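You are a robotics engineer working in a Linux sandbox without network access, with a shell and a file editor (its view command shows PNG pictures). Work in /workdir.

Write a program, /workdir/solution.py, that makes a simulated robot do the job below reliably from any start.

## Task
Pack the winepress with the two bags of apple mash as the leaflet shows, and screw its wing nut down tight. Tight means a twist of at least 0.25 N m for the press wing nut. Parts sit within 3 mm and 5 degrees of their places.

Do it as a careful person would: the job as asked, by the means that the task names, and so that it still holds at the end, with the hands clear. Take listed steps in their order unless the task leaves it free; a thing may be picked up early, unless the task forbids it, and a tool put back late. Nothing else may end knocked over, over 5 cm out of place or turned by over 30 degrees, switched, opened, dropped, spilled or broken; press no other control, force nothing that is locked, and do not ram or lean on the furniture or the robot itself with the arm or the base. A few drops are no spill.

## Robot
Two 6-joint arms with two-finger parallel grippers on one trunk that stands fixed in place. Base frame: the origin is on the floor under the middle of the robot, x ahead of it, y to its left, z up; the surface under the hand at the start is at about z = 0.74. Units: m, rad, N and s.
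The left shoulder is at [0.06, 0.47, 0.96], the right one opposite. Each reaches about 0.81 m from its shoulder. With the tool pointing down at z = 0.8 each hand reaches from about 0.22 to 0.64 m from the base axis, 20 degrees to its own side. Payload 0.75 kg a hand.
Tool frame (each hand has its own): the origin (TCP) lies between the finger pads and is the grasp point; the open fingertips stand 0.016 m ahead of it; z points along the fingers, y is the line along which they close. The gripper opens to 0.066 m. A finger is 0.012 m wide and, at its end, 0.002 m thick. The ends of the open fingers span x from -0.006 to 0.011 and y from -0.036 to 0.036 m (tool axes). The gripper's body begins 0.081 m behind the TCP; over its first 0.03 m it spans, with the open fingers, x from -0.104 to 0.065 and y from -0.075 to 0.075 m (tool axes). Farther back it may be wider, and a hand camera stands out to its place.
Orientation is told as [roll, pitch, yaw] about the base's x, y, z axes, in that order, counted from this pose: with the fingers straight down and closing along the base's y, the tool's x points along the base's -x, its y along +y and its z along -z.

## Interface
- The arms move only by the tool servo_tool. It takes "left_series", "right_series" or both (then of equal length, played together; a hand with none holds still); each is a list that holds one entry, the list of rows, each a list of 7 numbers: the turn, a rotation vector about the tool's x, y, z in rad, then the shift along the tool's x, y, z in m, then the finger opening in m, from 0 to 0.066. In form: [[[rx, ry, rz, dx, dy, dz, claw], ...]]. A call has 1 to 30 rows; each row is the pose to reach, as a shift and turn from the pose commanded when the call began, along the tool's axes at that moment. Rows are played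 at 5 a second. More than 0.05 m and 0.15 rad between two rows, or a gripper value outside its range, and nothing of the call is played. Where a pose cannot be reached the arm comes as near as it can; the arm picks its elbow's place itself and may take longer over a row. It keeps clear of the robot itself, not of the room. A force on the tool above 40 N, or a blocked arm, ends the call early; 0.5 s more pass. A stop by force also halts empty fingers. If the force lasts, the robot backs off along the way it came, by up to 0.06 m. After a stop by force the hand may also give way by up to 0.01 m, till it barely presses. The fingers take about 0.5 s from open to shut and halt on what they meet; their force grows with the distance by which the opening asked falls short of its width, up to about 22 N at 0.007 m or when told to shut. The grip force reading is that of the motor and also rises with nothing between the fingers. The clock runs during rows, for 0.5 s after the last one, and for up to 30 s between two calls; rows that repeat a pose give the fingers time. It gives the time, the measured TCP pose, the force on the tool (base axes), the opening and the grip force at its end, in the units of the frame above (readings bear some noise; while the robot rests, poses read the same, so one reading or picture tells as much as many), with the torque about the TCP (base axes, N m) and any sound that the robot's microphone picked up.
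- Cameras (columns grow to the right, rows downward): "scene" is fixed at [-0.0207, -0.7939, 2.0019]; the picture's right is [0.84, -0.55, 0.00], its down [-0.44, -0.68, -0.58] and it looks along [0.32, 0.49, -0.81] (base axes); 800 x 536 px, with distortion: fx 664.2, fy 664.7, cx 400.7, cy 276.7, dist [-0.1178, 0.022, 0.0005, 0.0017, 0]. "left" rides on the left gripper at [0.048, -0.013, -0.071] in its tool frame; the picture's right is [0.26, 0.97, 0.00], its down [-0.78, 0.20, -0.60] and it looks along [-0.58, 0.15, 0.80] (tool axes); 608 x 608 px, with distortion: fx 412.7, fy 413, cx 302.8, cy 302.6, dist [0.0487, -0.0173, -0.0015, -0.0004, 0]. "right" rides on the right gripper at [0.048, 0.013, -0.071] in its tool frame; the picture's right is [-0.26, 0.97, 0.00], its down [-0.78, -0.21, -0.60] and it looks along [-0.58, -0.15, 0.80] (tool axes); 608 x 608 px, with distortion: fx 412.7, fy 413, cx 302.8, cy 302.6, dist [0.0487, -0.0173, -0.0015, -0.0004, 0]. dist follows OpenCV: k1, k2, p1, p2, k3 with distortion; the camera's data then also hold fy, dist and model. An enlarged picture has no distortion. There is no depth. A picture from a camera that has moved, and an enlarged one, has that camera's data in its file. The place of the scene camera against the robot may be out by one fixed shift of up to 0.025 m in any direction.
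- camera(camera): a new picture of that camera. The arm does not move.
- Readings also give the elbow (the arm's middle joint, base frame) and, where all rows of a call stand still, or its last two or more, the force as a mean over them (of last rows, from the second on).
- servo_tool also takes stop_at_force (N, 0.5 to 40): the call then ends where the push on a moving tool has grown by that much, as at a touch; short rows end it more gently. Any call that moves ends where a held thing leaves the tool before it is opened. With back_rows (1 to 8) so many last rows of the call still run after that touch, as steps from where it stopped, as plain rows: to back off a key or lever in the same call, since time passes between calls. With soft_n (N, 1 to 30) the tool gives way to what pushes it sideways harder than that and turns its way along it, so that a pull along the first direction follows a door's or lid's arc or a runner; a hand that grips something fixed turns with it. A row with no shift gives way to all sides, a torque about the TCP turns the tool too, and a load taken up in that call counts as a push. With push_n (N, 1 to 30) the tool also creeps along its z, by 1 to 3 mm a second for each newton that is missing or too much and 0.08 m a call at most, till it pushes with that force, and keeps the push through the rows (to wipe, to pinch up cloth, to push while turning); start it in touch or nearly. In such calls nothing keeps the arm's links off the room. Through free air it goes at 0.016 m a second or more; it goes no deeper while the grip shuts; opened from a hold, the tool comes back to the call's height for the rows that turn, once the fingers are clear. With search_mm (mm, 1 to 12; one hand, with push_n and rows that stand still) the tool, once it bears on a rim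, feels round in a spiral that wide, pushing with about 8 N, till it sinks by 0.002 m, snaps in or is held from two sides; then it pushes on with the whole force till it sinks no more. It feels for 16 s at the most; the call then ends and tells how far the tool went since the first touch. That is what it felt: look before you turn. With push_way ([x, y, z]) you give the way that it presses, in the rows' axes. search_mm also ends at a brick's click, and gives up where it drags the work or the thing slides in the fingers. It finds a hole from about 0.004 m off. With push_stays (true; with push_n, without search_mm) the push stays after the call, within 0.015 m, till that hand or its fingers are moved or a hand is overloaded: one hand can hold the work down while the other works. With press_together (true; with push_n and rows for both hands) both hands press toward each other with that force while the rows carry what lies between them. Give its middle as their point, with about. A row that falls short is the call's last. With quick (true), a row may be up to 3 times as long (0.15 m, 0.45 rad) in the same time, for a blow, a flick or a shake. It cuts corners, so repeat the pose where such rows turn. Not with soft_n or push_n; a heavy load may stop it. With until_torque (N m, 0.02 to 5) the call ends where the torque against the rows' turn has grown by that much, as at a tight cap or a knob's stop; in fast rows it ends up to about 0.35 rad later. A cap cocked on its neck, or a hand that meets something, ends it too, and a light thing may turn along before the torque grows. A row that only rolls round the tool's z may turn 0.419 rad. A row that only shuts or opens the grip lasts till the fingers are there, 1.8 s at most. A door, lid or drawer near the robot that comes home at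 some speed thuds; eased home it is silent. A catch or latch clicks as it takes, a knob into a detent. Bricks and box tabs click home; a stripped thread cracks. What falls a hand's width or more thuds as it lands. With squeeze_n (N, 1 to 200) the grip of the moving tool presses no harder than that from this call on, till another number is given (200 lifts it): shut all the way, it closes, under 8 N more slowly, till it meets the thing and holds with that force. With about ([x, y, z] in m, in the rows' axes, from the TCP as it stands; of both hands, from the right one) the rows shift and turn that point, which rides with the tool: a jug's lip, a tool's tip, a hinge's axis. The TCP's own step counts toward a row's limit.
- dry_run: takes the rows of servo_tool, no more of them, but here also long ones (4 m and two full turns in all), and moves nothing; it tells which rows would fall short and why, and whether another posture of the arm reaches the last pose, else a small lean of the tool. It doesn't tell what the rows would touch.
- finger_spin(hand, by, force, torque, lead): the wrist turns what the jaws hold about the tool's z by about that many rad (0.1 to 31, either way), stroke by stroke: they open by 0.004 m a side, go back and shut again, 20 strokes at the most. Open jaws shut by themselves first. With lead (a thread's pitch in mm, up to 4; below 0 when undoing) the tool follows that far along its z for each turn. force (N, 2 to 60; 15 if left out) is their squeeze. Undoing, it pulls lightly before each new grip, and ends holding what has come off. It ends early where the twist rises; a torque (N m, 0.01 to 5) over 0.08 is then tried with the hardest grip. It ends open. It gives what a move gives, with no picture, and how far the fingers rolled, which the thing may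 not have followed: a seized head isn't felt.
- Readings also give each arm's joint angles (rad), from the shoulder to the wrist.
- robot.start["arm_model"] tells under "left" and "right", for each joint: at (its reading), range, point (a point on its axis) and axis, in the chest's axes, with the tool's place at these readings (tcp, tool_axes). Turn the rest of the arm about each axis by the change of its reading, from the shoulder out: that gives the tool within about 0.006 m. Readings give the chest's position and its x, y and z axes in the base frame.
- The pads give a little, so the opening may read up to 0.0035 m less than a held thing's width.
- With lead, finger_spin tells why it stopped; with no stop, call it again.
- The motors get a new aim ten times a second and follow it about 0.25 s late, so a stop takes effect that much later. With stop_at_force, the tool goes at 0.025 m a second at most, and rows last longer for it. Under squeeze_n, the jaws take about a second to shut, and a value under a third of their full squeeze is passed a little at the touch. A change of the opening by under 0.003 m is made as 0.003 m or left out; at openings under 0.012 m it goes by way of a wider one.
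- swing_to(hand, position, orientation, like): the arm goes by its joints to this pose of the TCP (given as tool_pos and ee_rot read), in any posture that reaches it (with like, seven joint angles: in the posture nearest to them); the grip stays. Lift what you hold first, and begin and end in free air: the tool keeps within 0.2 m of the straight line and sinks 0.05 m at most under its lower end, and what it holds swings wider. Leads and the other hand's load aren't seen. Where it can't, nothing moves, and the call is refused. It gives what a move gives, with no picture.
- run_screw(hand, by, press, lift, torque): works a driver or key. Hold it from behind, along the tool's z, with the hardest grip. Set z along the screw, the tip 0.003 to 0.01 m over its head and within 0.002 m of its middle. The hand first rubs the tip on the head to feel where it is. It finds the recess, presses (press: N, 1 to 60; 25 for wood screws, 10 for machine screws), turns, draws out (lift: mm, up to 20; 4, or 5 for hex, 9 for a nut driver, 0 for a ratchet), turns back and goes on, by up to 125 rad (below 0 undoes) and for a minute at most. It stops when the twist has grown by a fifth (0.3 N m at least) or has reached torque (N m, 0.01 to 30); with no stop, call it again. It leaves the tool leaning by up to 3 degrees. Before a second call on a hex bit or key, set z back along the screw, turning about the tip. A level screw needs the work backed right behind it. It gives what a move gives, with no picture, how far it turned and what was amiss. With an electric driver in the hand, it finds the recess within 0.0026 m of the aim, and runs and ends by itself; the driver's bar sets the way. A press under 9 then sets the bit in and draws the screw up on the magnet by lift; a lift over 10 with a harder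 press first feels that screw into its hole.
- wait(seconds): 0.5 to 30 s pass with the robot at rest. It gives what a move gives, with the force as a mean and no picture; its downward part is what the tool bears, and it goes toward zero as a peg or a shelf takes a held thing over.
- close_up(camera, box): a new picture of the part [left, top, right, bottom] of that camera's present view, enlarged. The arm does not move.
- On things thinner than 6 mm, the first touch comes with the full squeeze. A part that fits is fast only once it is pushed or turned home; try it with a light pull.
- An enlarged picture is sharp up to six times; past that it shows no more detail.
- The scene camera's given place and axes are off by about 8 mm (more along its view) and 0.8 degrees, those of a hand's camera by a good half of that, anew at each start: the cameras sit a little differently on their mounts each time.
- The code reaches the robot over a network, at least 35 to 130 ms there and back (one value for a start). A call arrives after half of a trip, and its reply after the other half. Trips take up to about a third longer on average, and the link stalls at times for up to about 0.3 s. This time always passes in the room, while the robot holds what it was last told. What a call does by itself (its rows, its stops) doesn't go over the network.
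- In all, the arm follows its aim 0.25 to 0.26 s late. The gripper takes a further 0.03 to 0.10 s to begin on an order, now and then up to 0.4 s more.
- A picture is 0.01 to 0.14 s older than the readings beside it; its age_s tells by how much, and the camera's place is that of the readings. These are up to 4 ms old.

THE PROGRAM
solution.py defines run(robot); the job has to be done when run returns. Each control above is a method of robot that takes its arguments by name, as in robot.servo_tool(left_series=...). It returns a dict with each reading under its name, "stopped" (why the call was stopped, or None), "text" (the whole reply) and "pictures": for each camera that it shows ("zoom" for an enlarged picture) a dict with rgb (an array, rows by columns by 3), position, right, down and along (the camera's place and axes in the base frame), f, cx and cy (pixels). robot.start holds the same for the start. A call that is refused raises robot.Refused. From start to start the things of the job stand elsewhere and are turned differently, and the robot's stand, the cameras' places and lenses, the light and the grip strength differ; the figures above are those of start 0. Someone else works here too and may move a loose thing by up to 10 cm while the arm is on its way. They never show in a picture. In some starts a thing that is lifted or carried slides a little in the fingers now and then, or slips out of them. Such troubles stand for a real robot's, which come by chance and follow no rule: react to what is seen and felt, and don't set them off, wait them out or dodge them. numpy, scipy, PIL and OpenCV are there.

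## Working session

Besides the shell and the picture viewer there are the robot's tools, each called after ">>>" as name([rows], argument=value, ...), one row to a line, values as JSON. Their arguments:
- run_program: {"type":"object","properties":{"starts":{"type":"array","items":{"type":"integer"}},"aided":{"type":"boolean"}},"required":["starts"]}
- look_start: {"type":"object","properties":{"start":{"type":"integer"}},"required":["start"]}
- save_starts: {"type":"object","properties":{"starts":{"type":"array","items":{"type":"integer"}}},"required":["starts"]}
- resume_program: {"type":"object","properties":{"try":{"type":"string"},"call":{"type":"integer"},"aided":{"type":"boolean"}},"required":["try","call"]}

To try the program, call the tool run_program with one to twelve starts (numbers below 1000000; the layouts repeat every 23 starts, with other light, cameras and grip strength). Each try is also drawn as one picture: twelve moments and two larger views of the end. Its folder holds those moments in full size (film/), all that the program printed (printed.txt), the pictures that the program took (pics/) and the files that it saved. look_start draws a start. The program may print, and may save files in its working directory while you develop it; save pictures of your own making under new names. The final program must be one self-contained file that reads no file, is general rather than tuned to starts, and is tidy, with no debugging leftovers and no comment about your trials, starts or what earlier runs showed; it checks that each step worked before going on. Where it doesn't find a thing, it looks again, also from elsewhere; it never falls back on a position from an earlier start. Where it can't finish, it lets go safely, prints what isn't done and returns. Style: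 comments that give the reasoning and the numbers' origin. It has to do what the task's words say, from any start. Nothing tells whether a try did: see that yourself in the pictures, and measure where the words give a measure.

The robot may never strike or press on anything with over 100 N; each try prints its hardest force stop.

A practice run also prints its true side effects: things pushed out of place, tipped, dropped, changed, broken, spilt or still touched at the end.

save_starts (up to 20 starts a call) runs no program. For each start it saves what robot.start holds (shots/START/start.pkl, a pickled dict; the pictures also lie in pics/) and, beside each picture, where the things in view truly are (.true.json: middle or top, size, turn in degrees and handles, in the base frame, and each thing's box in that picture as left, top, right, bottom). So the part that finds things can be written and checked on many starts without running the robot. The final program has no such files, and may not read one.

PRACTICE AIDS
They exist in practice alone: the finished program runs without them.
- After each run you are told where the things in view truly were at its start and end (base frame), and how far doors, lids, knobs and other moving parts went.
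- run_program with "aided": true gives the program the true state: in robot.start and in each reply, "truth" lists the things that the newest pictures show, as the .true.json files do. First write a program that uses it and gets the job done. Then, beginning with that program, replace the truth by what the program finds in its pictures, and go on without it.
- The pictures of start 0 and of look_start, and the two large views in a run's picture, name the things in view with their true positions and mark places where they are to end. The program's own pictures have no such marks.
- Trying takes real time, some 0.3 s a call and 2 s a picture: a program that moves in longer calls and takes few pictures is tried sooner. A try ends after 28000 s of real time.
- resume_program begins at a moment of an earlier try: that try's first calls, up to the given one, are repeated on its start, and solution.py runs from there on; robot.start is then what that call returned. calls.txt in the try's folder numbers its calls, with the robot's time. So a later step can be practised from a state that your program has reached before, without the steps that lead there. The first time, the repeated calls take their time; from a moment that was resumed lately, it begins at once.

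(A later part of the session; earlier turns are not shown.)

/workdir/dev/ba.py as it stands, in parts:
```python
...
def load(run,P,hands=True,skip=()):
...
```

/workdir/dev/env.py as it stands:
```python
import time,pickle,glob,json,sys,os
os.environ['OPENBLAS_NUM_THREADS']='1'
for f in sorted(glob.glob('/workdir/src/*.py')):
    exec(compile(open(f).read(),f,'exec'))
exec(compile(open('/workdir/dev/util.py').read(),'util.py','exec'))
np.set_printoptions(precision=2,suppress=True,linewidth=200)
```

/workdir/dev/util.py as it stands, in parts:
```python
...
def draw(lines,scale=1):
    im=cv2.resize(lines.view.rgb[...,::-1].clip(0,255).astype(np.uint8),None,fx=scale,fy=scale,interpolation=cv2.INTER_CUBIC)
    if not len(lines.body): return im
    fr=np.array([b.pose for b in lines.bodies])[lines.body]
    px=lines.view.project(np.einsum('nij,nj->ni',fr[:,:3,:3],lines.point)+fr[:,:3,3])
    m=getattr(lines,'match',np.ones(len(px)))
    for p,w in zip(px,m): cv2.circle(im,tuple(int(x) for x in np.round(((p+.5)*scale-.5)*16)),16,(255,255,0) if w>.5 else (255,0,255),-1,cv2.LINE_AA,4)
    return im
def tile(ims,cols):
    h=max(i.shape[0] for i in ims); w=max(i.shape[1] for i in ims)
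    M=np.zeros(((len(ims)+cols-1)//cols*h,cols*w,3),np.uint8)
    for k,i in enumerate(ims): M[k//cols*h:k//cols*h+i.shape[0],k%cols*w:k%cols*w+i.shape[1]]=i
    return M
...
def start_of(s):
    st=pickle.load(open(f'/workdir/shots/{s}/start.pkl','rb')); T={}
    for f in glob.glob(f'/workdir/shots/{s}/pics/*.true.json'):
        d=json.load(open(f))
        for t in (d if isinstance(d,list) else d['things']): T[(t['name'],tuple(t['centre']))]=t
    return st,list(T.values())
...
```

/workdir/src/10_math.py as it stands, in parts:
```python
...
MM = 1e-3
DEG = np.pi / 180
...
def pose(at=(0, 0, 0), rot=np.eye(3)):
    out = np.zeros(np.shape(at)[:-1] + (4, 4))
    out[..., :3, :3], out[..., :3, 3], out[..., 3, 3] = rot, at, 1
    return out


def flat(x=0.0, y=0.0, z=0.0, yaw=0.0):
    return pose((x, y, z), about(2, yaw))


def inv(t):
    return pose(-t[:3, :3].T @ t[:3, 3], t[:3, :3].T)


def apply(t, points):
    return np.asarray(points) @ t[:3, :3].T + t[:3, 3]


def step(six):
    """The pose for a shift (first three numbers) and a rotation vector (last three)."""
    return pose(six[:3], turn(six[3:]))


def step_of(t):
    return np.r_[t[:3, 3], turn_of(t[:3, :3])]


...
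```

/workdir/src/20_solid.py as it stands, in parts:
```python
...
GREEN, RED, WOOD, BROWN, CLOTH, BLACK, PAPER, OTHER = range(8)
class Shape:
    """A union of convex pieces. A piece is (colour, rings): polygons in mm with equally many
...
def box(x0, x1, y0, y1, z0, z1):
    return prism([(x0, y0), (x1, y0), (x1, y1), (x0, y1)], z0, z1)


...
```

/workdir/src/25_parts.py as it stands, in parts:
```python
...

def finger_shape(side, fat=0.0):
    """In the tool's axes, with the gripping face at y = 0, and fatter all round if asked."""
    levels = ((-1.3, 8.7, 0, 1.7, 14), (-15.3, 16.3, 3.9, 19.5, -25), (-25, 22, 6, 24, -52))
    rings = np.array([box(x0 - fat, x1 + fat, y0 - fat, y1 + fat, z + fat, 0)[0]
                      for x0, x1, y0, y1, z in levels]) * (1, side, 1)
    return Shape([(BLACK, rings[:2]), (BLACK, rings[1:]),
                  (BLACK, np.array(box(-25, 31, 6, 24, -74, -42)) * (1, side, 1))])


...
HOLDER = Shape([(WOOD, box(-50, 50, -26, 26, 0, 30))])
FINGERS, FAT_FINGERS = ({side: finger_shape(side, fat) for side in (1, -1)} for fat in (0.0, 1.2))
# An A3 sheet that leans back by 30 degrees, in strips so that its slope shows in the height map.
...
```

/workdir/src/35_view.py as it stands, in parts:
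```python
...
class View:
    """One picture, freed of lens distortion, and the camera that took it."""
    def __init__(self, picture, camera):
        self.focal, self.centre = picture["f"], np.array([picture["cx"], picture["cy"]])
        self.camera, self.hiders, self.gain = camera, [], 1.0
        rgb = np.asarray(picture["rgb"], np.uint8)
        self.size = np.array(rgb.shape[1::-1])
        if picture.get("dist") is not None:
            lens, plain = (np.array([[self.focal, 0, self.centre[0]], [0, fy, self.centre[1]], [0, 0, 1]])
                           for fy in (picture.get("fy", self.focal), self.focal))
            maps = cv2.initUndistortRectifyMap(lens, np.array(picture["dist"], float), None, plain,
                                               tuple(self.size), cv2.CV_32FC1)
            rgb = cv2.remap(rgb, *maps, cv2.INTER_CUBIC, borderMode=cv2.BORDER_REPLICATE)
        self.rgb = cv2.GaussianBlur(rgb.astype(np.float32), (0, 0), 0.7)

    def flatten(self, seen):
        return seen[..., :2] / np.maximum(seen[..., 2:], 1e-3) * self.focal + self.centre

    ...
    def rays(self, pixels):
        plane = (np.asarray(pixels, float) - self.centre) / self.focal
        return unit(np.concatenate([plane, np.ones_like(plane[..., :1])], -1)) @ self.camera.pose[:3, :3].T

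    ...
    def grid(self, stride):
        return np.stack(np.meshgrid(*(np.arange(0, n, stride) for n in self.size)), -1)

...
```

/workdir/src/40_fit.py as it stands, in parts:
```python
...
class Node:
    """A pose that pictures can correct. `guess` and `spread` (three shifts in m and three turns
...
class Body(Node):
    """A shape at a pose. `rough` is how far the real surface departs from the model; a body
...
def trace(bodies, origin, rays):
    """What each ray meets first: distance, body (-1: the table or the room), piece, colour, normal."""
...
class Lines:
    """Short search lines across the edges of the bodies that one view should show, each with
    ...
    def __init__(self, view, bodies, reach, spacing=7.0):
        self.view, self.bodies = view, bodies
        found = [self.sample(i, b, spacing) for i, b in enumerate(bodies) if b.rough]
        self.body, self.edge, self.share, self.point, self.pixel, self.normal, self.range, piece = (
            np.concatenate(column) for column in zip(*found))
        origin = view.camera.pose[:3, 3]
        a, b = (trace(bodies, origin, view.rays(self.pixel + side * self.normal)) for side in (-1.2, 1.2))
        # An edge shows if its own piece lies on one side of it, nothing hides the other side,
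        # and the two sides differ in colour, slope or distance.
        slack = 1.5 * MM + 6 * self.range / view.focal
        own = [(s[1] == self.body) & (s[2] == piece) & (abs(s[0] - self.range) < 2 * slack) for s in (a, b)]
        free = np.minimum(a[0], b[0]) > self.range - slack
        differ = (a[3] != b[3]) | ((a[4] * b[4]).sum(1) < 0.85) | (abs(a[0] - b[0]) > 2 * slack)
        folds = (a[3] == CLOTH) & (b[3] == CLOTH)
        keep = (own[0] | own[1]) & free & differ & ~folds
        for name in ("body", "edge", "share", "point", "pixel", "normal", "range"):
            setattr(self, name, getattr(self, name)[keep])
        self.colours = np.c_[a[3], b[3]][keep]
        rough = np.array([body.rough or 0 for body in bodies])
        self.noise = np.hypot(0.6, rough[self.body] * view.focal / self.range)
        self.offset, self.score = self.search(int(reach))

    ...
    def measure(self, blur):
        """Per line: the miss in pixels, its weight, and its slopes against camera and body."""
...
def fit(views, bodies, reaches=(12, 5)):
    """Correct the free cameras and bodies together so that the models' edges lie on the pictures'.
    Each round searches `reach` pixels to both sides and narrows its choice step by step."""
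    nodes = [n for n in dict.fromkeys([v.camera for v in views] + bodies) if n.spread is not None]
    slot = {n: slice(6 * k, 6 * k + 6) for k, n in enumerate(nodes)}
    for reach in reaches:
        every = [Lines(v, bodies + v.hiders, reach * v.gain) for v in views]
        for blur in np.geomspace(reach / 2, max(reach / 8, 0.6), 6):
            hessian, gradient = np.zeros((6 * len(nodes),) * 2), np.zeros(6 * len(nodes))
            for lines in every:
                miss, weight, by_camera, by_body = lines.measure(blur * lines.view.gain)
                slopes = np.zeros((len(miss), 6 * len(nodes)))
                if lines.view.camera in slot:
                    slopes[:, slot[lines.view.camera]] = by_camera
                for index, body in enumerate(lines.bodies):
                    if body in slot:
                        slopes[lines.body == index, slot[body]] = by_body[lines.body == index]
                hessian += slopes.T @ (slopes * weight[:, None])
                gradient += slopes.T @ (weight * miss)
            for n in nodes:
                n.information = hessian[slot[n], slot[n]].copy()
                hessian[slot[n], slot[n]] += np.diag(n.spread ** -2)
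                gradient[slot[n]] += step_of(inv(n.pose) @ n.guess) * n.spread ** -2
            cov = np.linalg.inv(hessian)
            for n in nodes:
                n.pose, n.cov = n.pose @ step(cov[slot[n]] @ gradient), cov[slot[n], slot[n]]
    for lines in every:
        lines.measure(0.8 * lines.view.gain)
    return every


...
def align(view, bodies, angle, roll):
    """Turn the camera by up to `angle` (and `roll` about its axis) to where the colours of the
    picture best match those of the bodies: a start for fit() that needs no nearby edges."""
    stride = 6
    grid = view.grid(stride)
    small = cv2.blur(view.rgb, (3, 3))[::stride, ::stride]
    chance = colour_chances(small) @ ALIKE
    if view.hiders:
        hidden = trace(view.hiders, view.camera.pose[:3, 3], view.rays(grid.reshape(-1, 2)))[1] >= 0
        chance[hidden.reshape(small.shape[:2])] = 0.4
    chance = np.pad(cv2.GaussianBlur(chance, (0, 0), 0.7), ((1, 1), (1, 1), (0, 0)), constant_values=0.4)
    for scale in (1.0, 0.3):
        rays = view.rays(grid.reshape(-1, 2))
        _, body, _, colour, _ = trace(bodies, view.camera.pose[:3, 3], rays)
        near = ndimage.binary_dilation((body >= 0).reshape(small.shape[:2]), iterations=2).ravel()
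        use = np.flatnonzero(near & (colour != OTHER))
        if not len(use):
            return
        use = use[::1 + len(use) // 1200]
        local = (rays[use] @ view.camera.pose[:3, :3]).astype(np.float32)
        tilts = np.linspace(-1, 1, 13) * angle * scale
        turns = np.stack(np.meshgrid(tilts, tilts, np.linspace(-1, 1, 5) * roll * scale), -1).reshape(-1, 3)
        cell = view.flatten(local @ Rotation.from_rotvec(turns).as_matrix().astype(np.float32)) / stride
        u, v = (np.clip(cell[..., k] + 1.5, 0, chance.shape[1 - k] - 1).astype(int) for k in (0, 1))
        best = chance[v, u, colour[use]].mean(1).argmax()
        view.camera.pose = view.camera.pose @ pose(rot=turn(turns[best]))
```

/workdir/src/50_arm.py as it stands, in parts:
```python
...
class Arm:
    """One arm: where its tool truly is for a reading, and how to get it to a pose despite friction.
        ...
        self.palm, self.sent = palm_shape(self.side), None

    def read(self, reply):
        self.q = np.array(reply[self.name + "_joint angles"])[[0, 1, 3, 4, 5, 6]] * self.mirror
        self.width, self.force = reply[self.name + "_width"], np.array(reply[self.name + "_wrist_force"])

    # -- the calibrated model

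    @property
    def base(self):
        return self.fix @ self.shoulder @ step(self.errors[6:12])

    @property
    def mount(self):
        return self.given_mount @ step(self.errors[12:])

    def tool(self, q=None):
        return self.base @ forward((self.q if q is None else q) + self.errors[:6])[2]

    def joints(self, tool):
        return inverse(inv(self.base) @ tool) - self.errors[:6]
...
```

View /workdir/v/m.png

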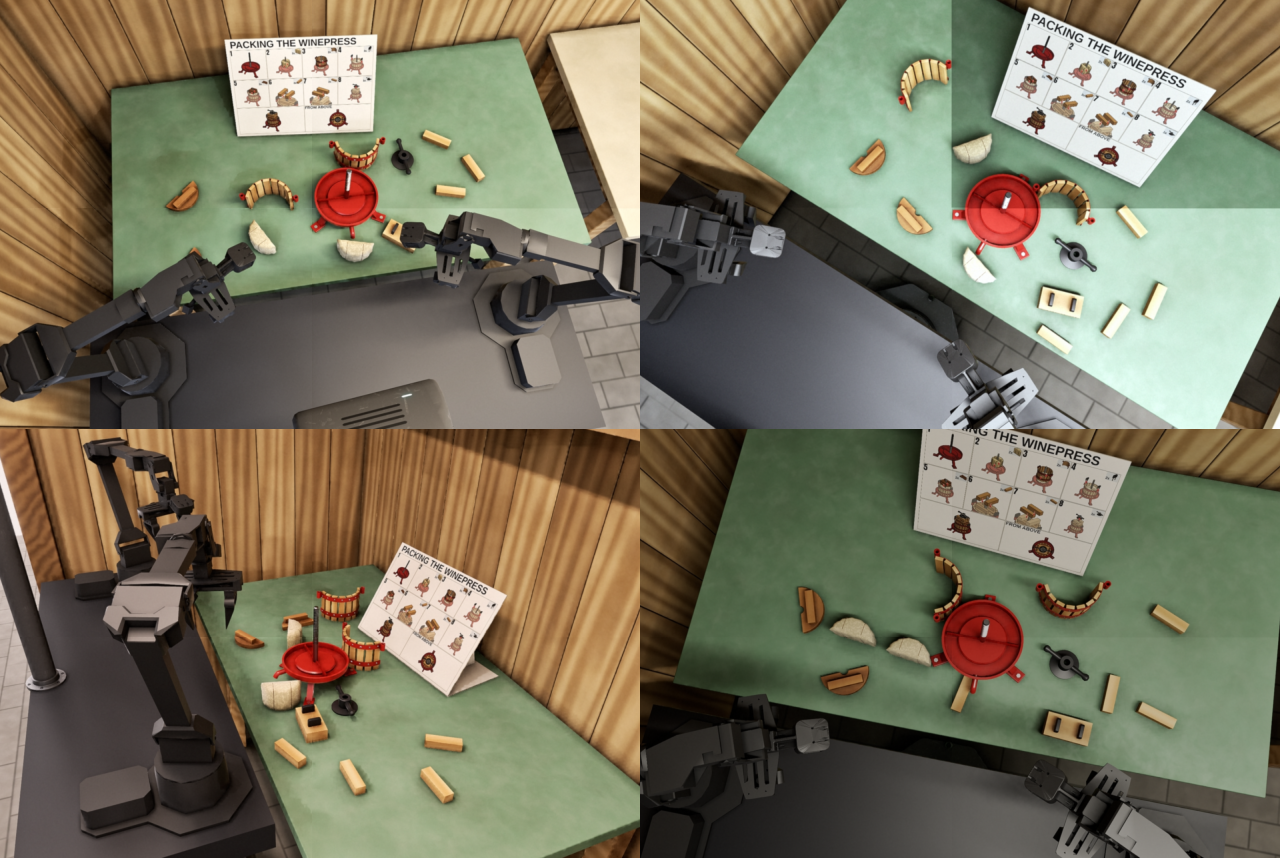

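```bash
cd /workdir; python3 - <<'E'
s=open('src/35_view.py').read()
s=s.replace('''        self.camera, self.hiders, self.gain = camera, [], 1.0
''','''        self.camera, self.gain = camera, 1.0        # gain: pixels to a millimetre where it matters
        self.blockers, self.riders = [], []         # parts of the robot in the room, and on the camera
''').replace('''    def flatten(self, seen):''','''    @property
    def hiders(self):
        return self.blockers + [Body(b.shape, self.camera.pose @ b.pose) for b in self.riders]

    def flatten(self, seen):''')
open('src/35_view.py','w').write(s)
s=open('src/40_fit.py').read()
s=s.replace('''    Each round searches `reach` pixels to both sides and narrows its choice step by step."""''','''    Each round searches `reach` mm to both sides and narrows its choice step by step."""''')
s=s.replace('''        every = [Lines(v, bodies + v.hiders, reach * v.gain) for v in views]
        for blur in np.geomspace(reach / 2, max(reach / 8, 0.6), 6):''','''        every = [Lines(v, bodies + v.hiders, max(reach * v.gain, 3)) for v in views]
        for share in np.geomspace(1 / 2, 1 / 8, 6):''')
s=s.replace("lines.measure(blur * lines.view.gain)","lines.measure(max(share * lines.reach, 0.6))")
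s=s.replace("lines.measure(0.8 * lines.view.gain)","lines.measure(max(0.4 * lines.view.gain, 0.8))")
s=s.replace("        self.view, self.bodies = view, bodies\n        found","        self.view, self.bodies, self.reach = view, bodies, reach\n        found")
s=s.replace('''    if view.hiders:
        hidden = trace(view.hiders, view.camera.pose[:3, 3], view.rays(grid.reshape(-1, 2)))[1] >= 0
        chance[hidden.reshape(small.shape[:2])] = 0.4
''','''    hidden = trace(view.hiders, view.camera.pose[:3, 3], view.rays(grid.reshape(-1, 2)))[1] >= 0
    chance[hidden.reshape(small.shape[:2])] = 0.4
''')
open('src/40_fit.py','w').write(s)
s=open('src/25_parts.py').read()
s=s.replace("def finger_shape(side, fat=0.0):","def finger_pieces(side, fat=0.0):")
s=s.replace('''    return Shape([(BLACK, rings[:2]), (BLACK, rings[1:]),
                  (BLACK, np.array(box(-25, 31, 6, 24, -74, -42)) * (1, side, 1))])''','''    return [(BLACK, rings[:2]), (BLACK, rings[1:]), (BLACK, np.array(box(-25, 31, 6, 24, -74, -42)) * (1, side, 1))]''')
s=s[:s.index("FINGERS, FAT")]+'''FINGERS, FAT_FINGERS = ({side: Shape(finger_pieces(side, fat)) for side in (1, -1)} for fat in (0.0, 1.2))
FINGER_TIPS = {side: Shape(finger_pieces(side)[:1]) for side in (1, -1)}
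'''+s[s.index("# An A3"):]
open('src/25_parts.py','w').write(s)
E
cat > /tmp/a.py <<'E'
exec(open('/workdir/dev/env.py').read())
class R: pass
ims=[]
for s in range(20):
    st,T=start_of(s); r=R(); r.start=st
    for n in ('left','right'):
        a=Arm(r,n); tool=a.tool(); out=[]
        pics=[(a.width,st['pictures'][n])]
        if os.path.exists(f'runs/011_start{s}'): pics+=pickle.load(open(f'runs/011_start{s}/tuck.pkl','rb'))[2][n]
        for w,p in pics:
            cam=Node(tool@a.mount,[.007]*3+[.012]*3); v=View(p,cam); v.gain=5
            B=[Body(FINGER_TIPS[k],tool@flat(y=k*w/2),rough=.1*MM) for k in(1,-1)]
            v.blockers=[Body(Shape(finger_pieces(k)[1:]),tool@flat(y=k*w/2)) for k in(1,-1)]
            ev=fit([v],B,(14,8,4,1.5)); e=step_of(inv(tool@a.mount)@cam.pose)/([MM]*3+[DEG]*3)
            tip=(apply(inv(cam.pose)@tool,[0,0,.008])-apply(inv(a.mount),[0,0,.008]))/MM
            out.append('%s tip %s %.2f'%(e.round(1),tip.round(1),ev[0].match.mean()))
            if len(pics)==1 or w<.03: ims.append(draw(ev[0])[200:])
        if len(pics)>1 or ev[0].match.mean()<.6: print(s,n[0],' | '.join(out))
cv2.imwrite('v/m.png',tile(ims[:12],3))
E
python3 /tmp/a.py
```

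```text
0 l [ 0.9 -0.9 -0.   0.  -0.1  0.1] tip [-0.7  0.9  0.1] 0.89 | [ 0.9 -0.9 -0.   0.  -0.1  0.1] tip [-0.7  0.9  0. ] 0.82 | [ 1.2 -1.   0.1  0.  -0.2  0.3] tip [-0.8  1.  -0.1] 0.80
0 r [ 2.6  3.8 -3.1  0.7  0.2  0.2] tip [-2.9 -2.6  3.2] 0.88 | [ 2.6  3.8 -3.1  0.7  0.2  0.2] tip [-2.9 -2.7  3.2] 0.83 | [ 2.3  3.4 -2.2  0.6  0.2  0. ] tip [-2.7 -2.3  2.3] 0.82
2 l [ 4.4  4.3  8.6 -0.3  0.2 -0.4] tip [-4.6 -4.7 -8.7] 0.88 | [ -3.5  11.2 -21.9  -0.2   0.2  -0.2] tip [  3.2 -11.5  21.8] 0.45 | [ 4.8  4.7  7.7 -0.2 -0.1 -0.3] tip [-4.7 -5.  -7.8] 0.86
2 r [ 5.4  4.2 -6.9 -0.7  0.   0.4] tip [-5.6 -5.4  6.8] 0.89 | [ 5.4  4.2 -6.9 -0.7  0.1  0.4] tip [-5.6 -5.4  6.8] 0.81 | [ 5.2  4.3 -6.8 -0.6  0.2  0.2] tip [-5.5 -5.3  6.7] 0.86
3 l [5.1 6.7 0.3 0.1 0.2 0.2] tip [-5.5 -6.5 -0.3] 0.89 | [5.1 6.6 0.4 0.1 0.2 0.2] tip [-5.5 -6.5 -0.4] 0.85 | [ 5.6  6.8 -0.2  0.1 -0.   0.3] tip [-5.6 -6.6  0.2] 0.84
3 r [-3.9  0.4 -1.4 -0.1  0.  -0.1] tip [ 3.8 -0.5  1.4] 0.87 | [-4.   0.4 -1.5 -0.1  0.1 -0.1] tip [ 3.8 -0.6  1.5] 0.81 | [-4.2  0.  -0.8 -0.2  0.2 -0.3] tip [ 3.9 -0.3  0.8] 0.83
5 l [ 1.1  4.4 -2.8 -0.1  0.   0.2] tip [-1.2 -4.6  2.8] 0.87 | [ 1.2  4.4 -2.9 -0.2 -0.   0.2] tip [-1.2 -4.6  2.8] 0.86 | [ 1.5  4.7 -3.6 -0.1 -0.2  0.3] tip [-1.2 -4.7  3.6] 0.80
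5 r [-2.6  0.8 -3.1  0.1  0.  -0.3] tip [ 2.7 -0.6  3.1] 0.88 | [-2.6  0.8 -3.1  0.1  0.  -0.3] tip [ 2.7 -0.6  3.1] 0.79 | [-2.9  0.9 -3.8  0.1  0.1 -0.4] tip [ 2.7 -0.7  3.8] 0.85
7 l [ 0.1  5.7 -2.   0.1 -0.1 -0.1] tip [ 0.1 -5.6  2. ] 0.88 | [-0.1  5.7 -2.1  0.1  0.  -0.1] tip [ 0.1 -5.6  2.1] 0.86 | [ 0.3  5.6 -1.9  0.1 -0.2  0. ] tip [ 0.  -5.5  1.9] 0.85
7 r [ 2.8 -0.5 -9.9  0.2  0.2 -0.1] tip [-3.1  0.8  9.9] 0.85 | [-0.4 -2.1 -3.1  0.1  0.7 -1.1] tip [-0.7  2.3  3.1] 0.73 | [ 2.8 -0.6 -9.6  0.2  0.2 -0.1] tip [-3.   1.   9.6] 0.85
12 l [-1.   0.5 -0.9  0.1  0.1 -0.2] tip [ 1.  -0.3  0.9] 0.88 | [-1.   0.4 -0.9  0.1  0.  -0.2] tip [ 1.  -0.3  0.9] 0.85 | [-0.9  0.5 -1.2  0.1 -0.  -0.2] tip [ 1.  -0.3  1.2] 0.77
12 r [ 6.4 -0.7  0.9 -0.2  0.2  0.2] tip [-6.8  0.3 -0.9] 0.87 | [ 6.4 -0.7  0.9 -0.2  0.2  0.2] tip [-6.8  0.3 -0.9] 0.81 | [ 6.4 -1.   2.1 -0.2  0.2  0. ] tip [-6.6  0.7 -2.2] 0.86
15 l [-3.3  0.7  8.5 -0.2 -0.1 -0.2] tip [ 3.4 -1.  -8.6] 0.88 | [-3.2  0.6  8.6 -0.3 -0.1 -0.1] tip [ 3.4 -1.  -8.6] 0.83 | [-2.8  1.2  8.1  0.1 -0.4 -0.2] tip [ 3.4 -1.1 -8.1] 0.82
15 r [ 0.  -3.6 -6.8 -0.2  0.1  0.4] tip [-0.2  3.3  6.8] 0.86 | [  4.9  -0.4 -25.3   0.3   0.3   0.7] tip [-5.7  1.  25.4] 0.59 | [-0.3 -4.1 -5.  -0.2  0.2  0.2] tip [-0.   3.7  5. ] 0.82
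18 l [ 0.4  0.3 -5.3  0.2 -0.3  0.1] tip [ 0.1 -0.   5.3] 0.87 | [ 0.5  0.2 -5.3  0.1 -0.4  0.1] tip [ 0.1 -0.   5.3] 0.85 | [ 0.4 -0.1 -4.2  0.1 -0.3  0.2] tip [0.  0.3 4.2] 0.83
18 r [-6.6 -0.4 -9.9 -0.   0.1  0.1] tip [6.4 0.4 9.9] 0.83 | [-10.   -2.5  -1.   -0.2   0.8  -1.1] tip [8.8 2.4 1.1] 0.71 | [-6.9 -0.7 -9.  -0.   0.3 -0.1] tip [6.4 0.6 9.1] 0.77
```

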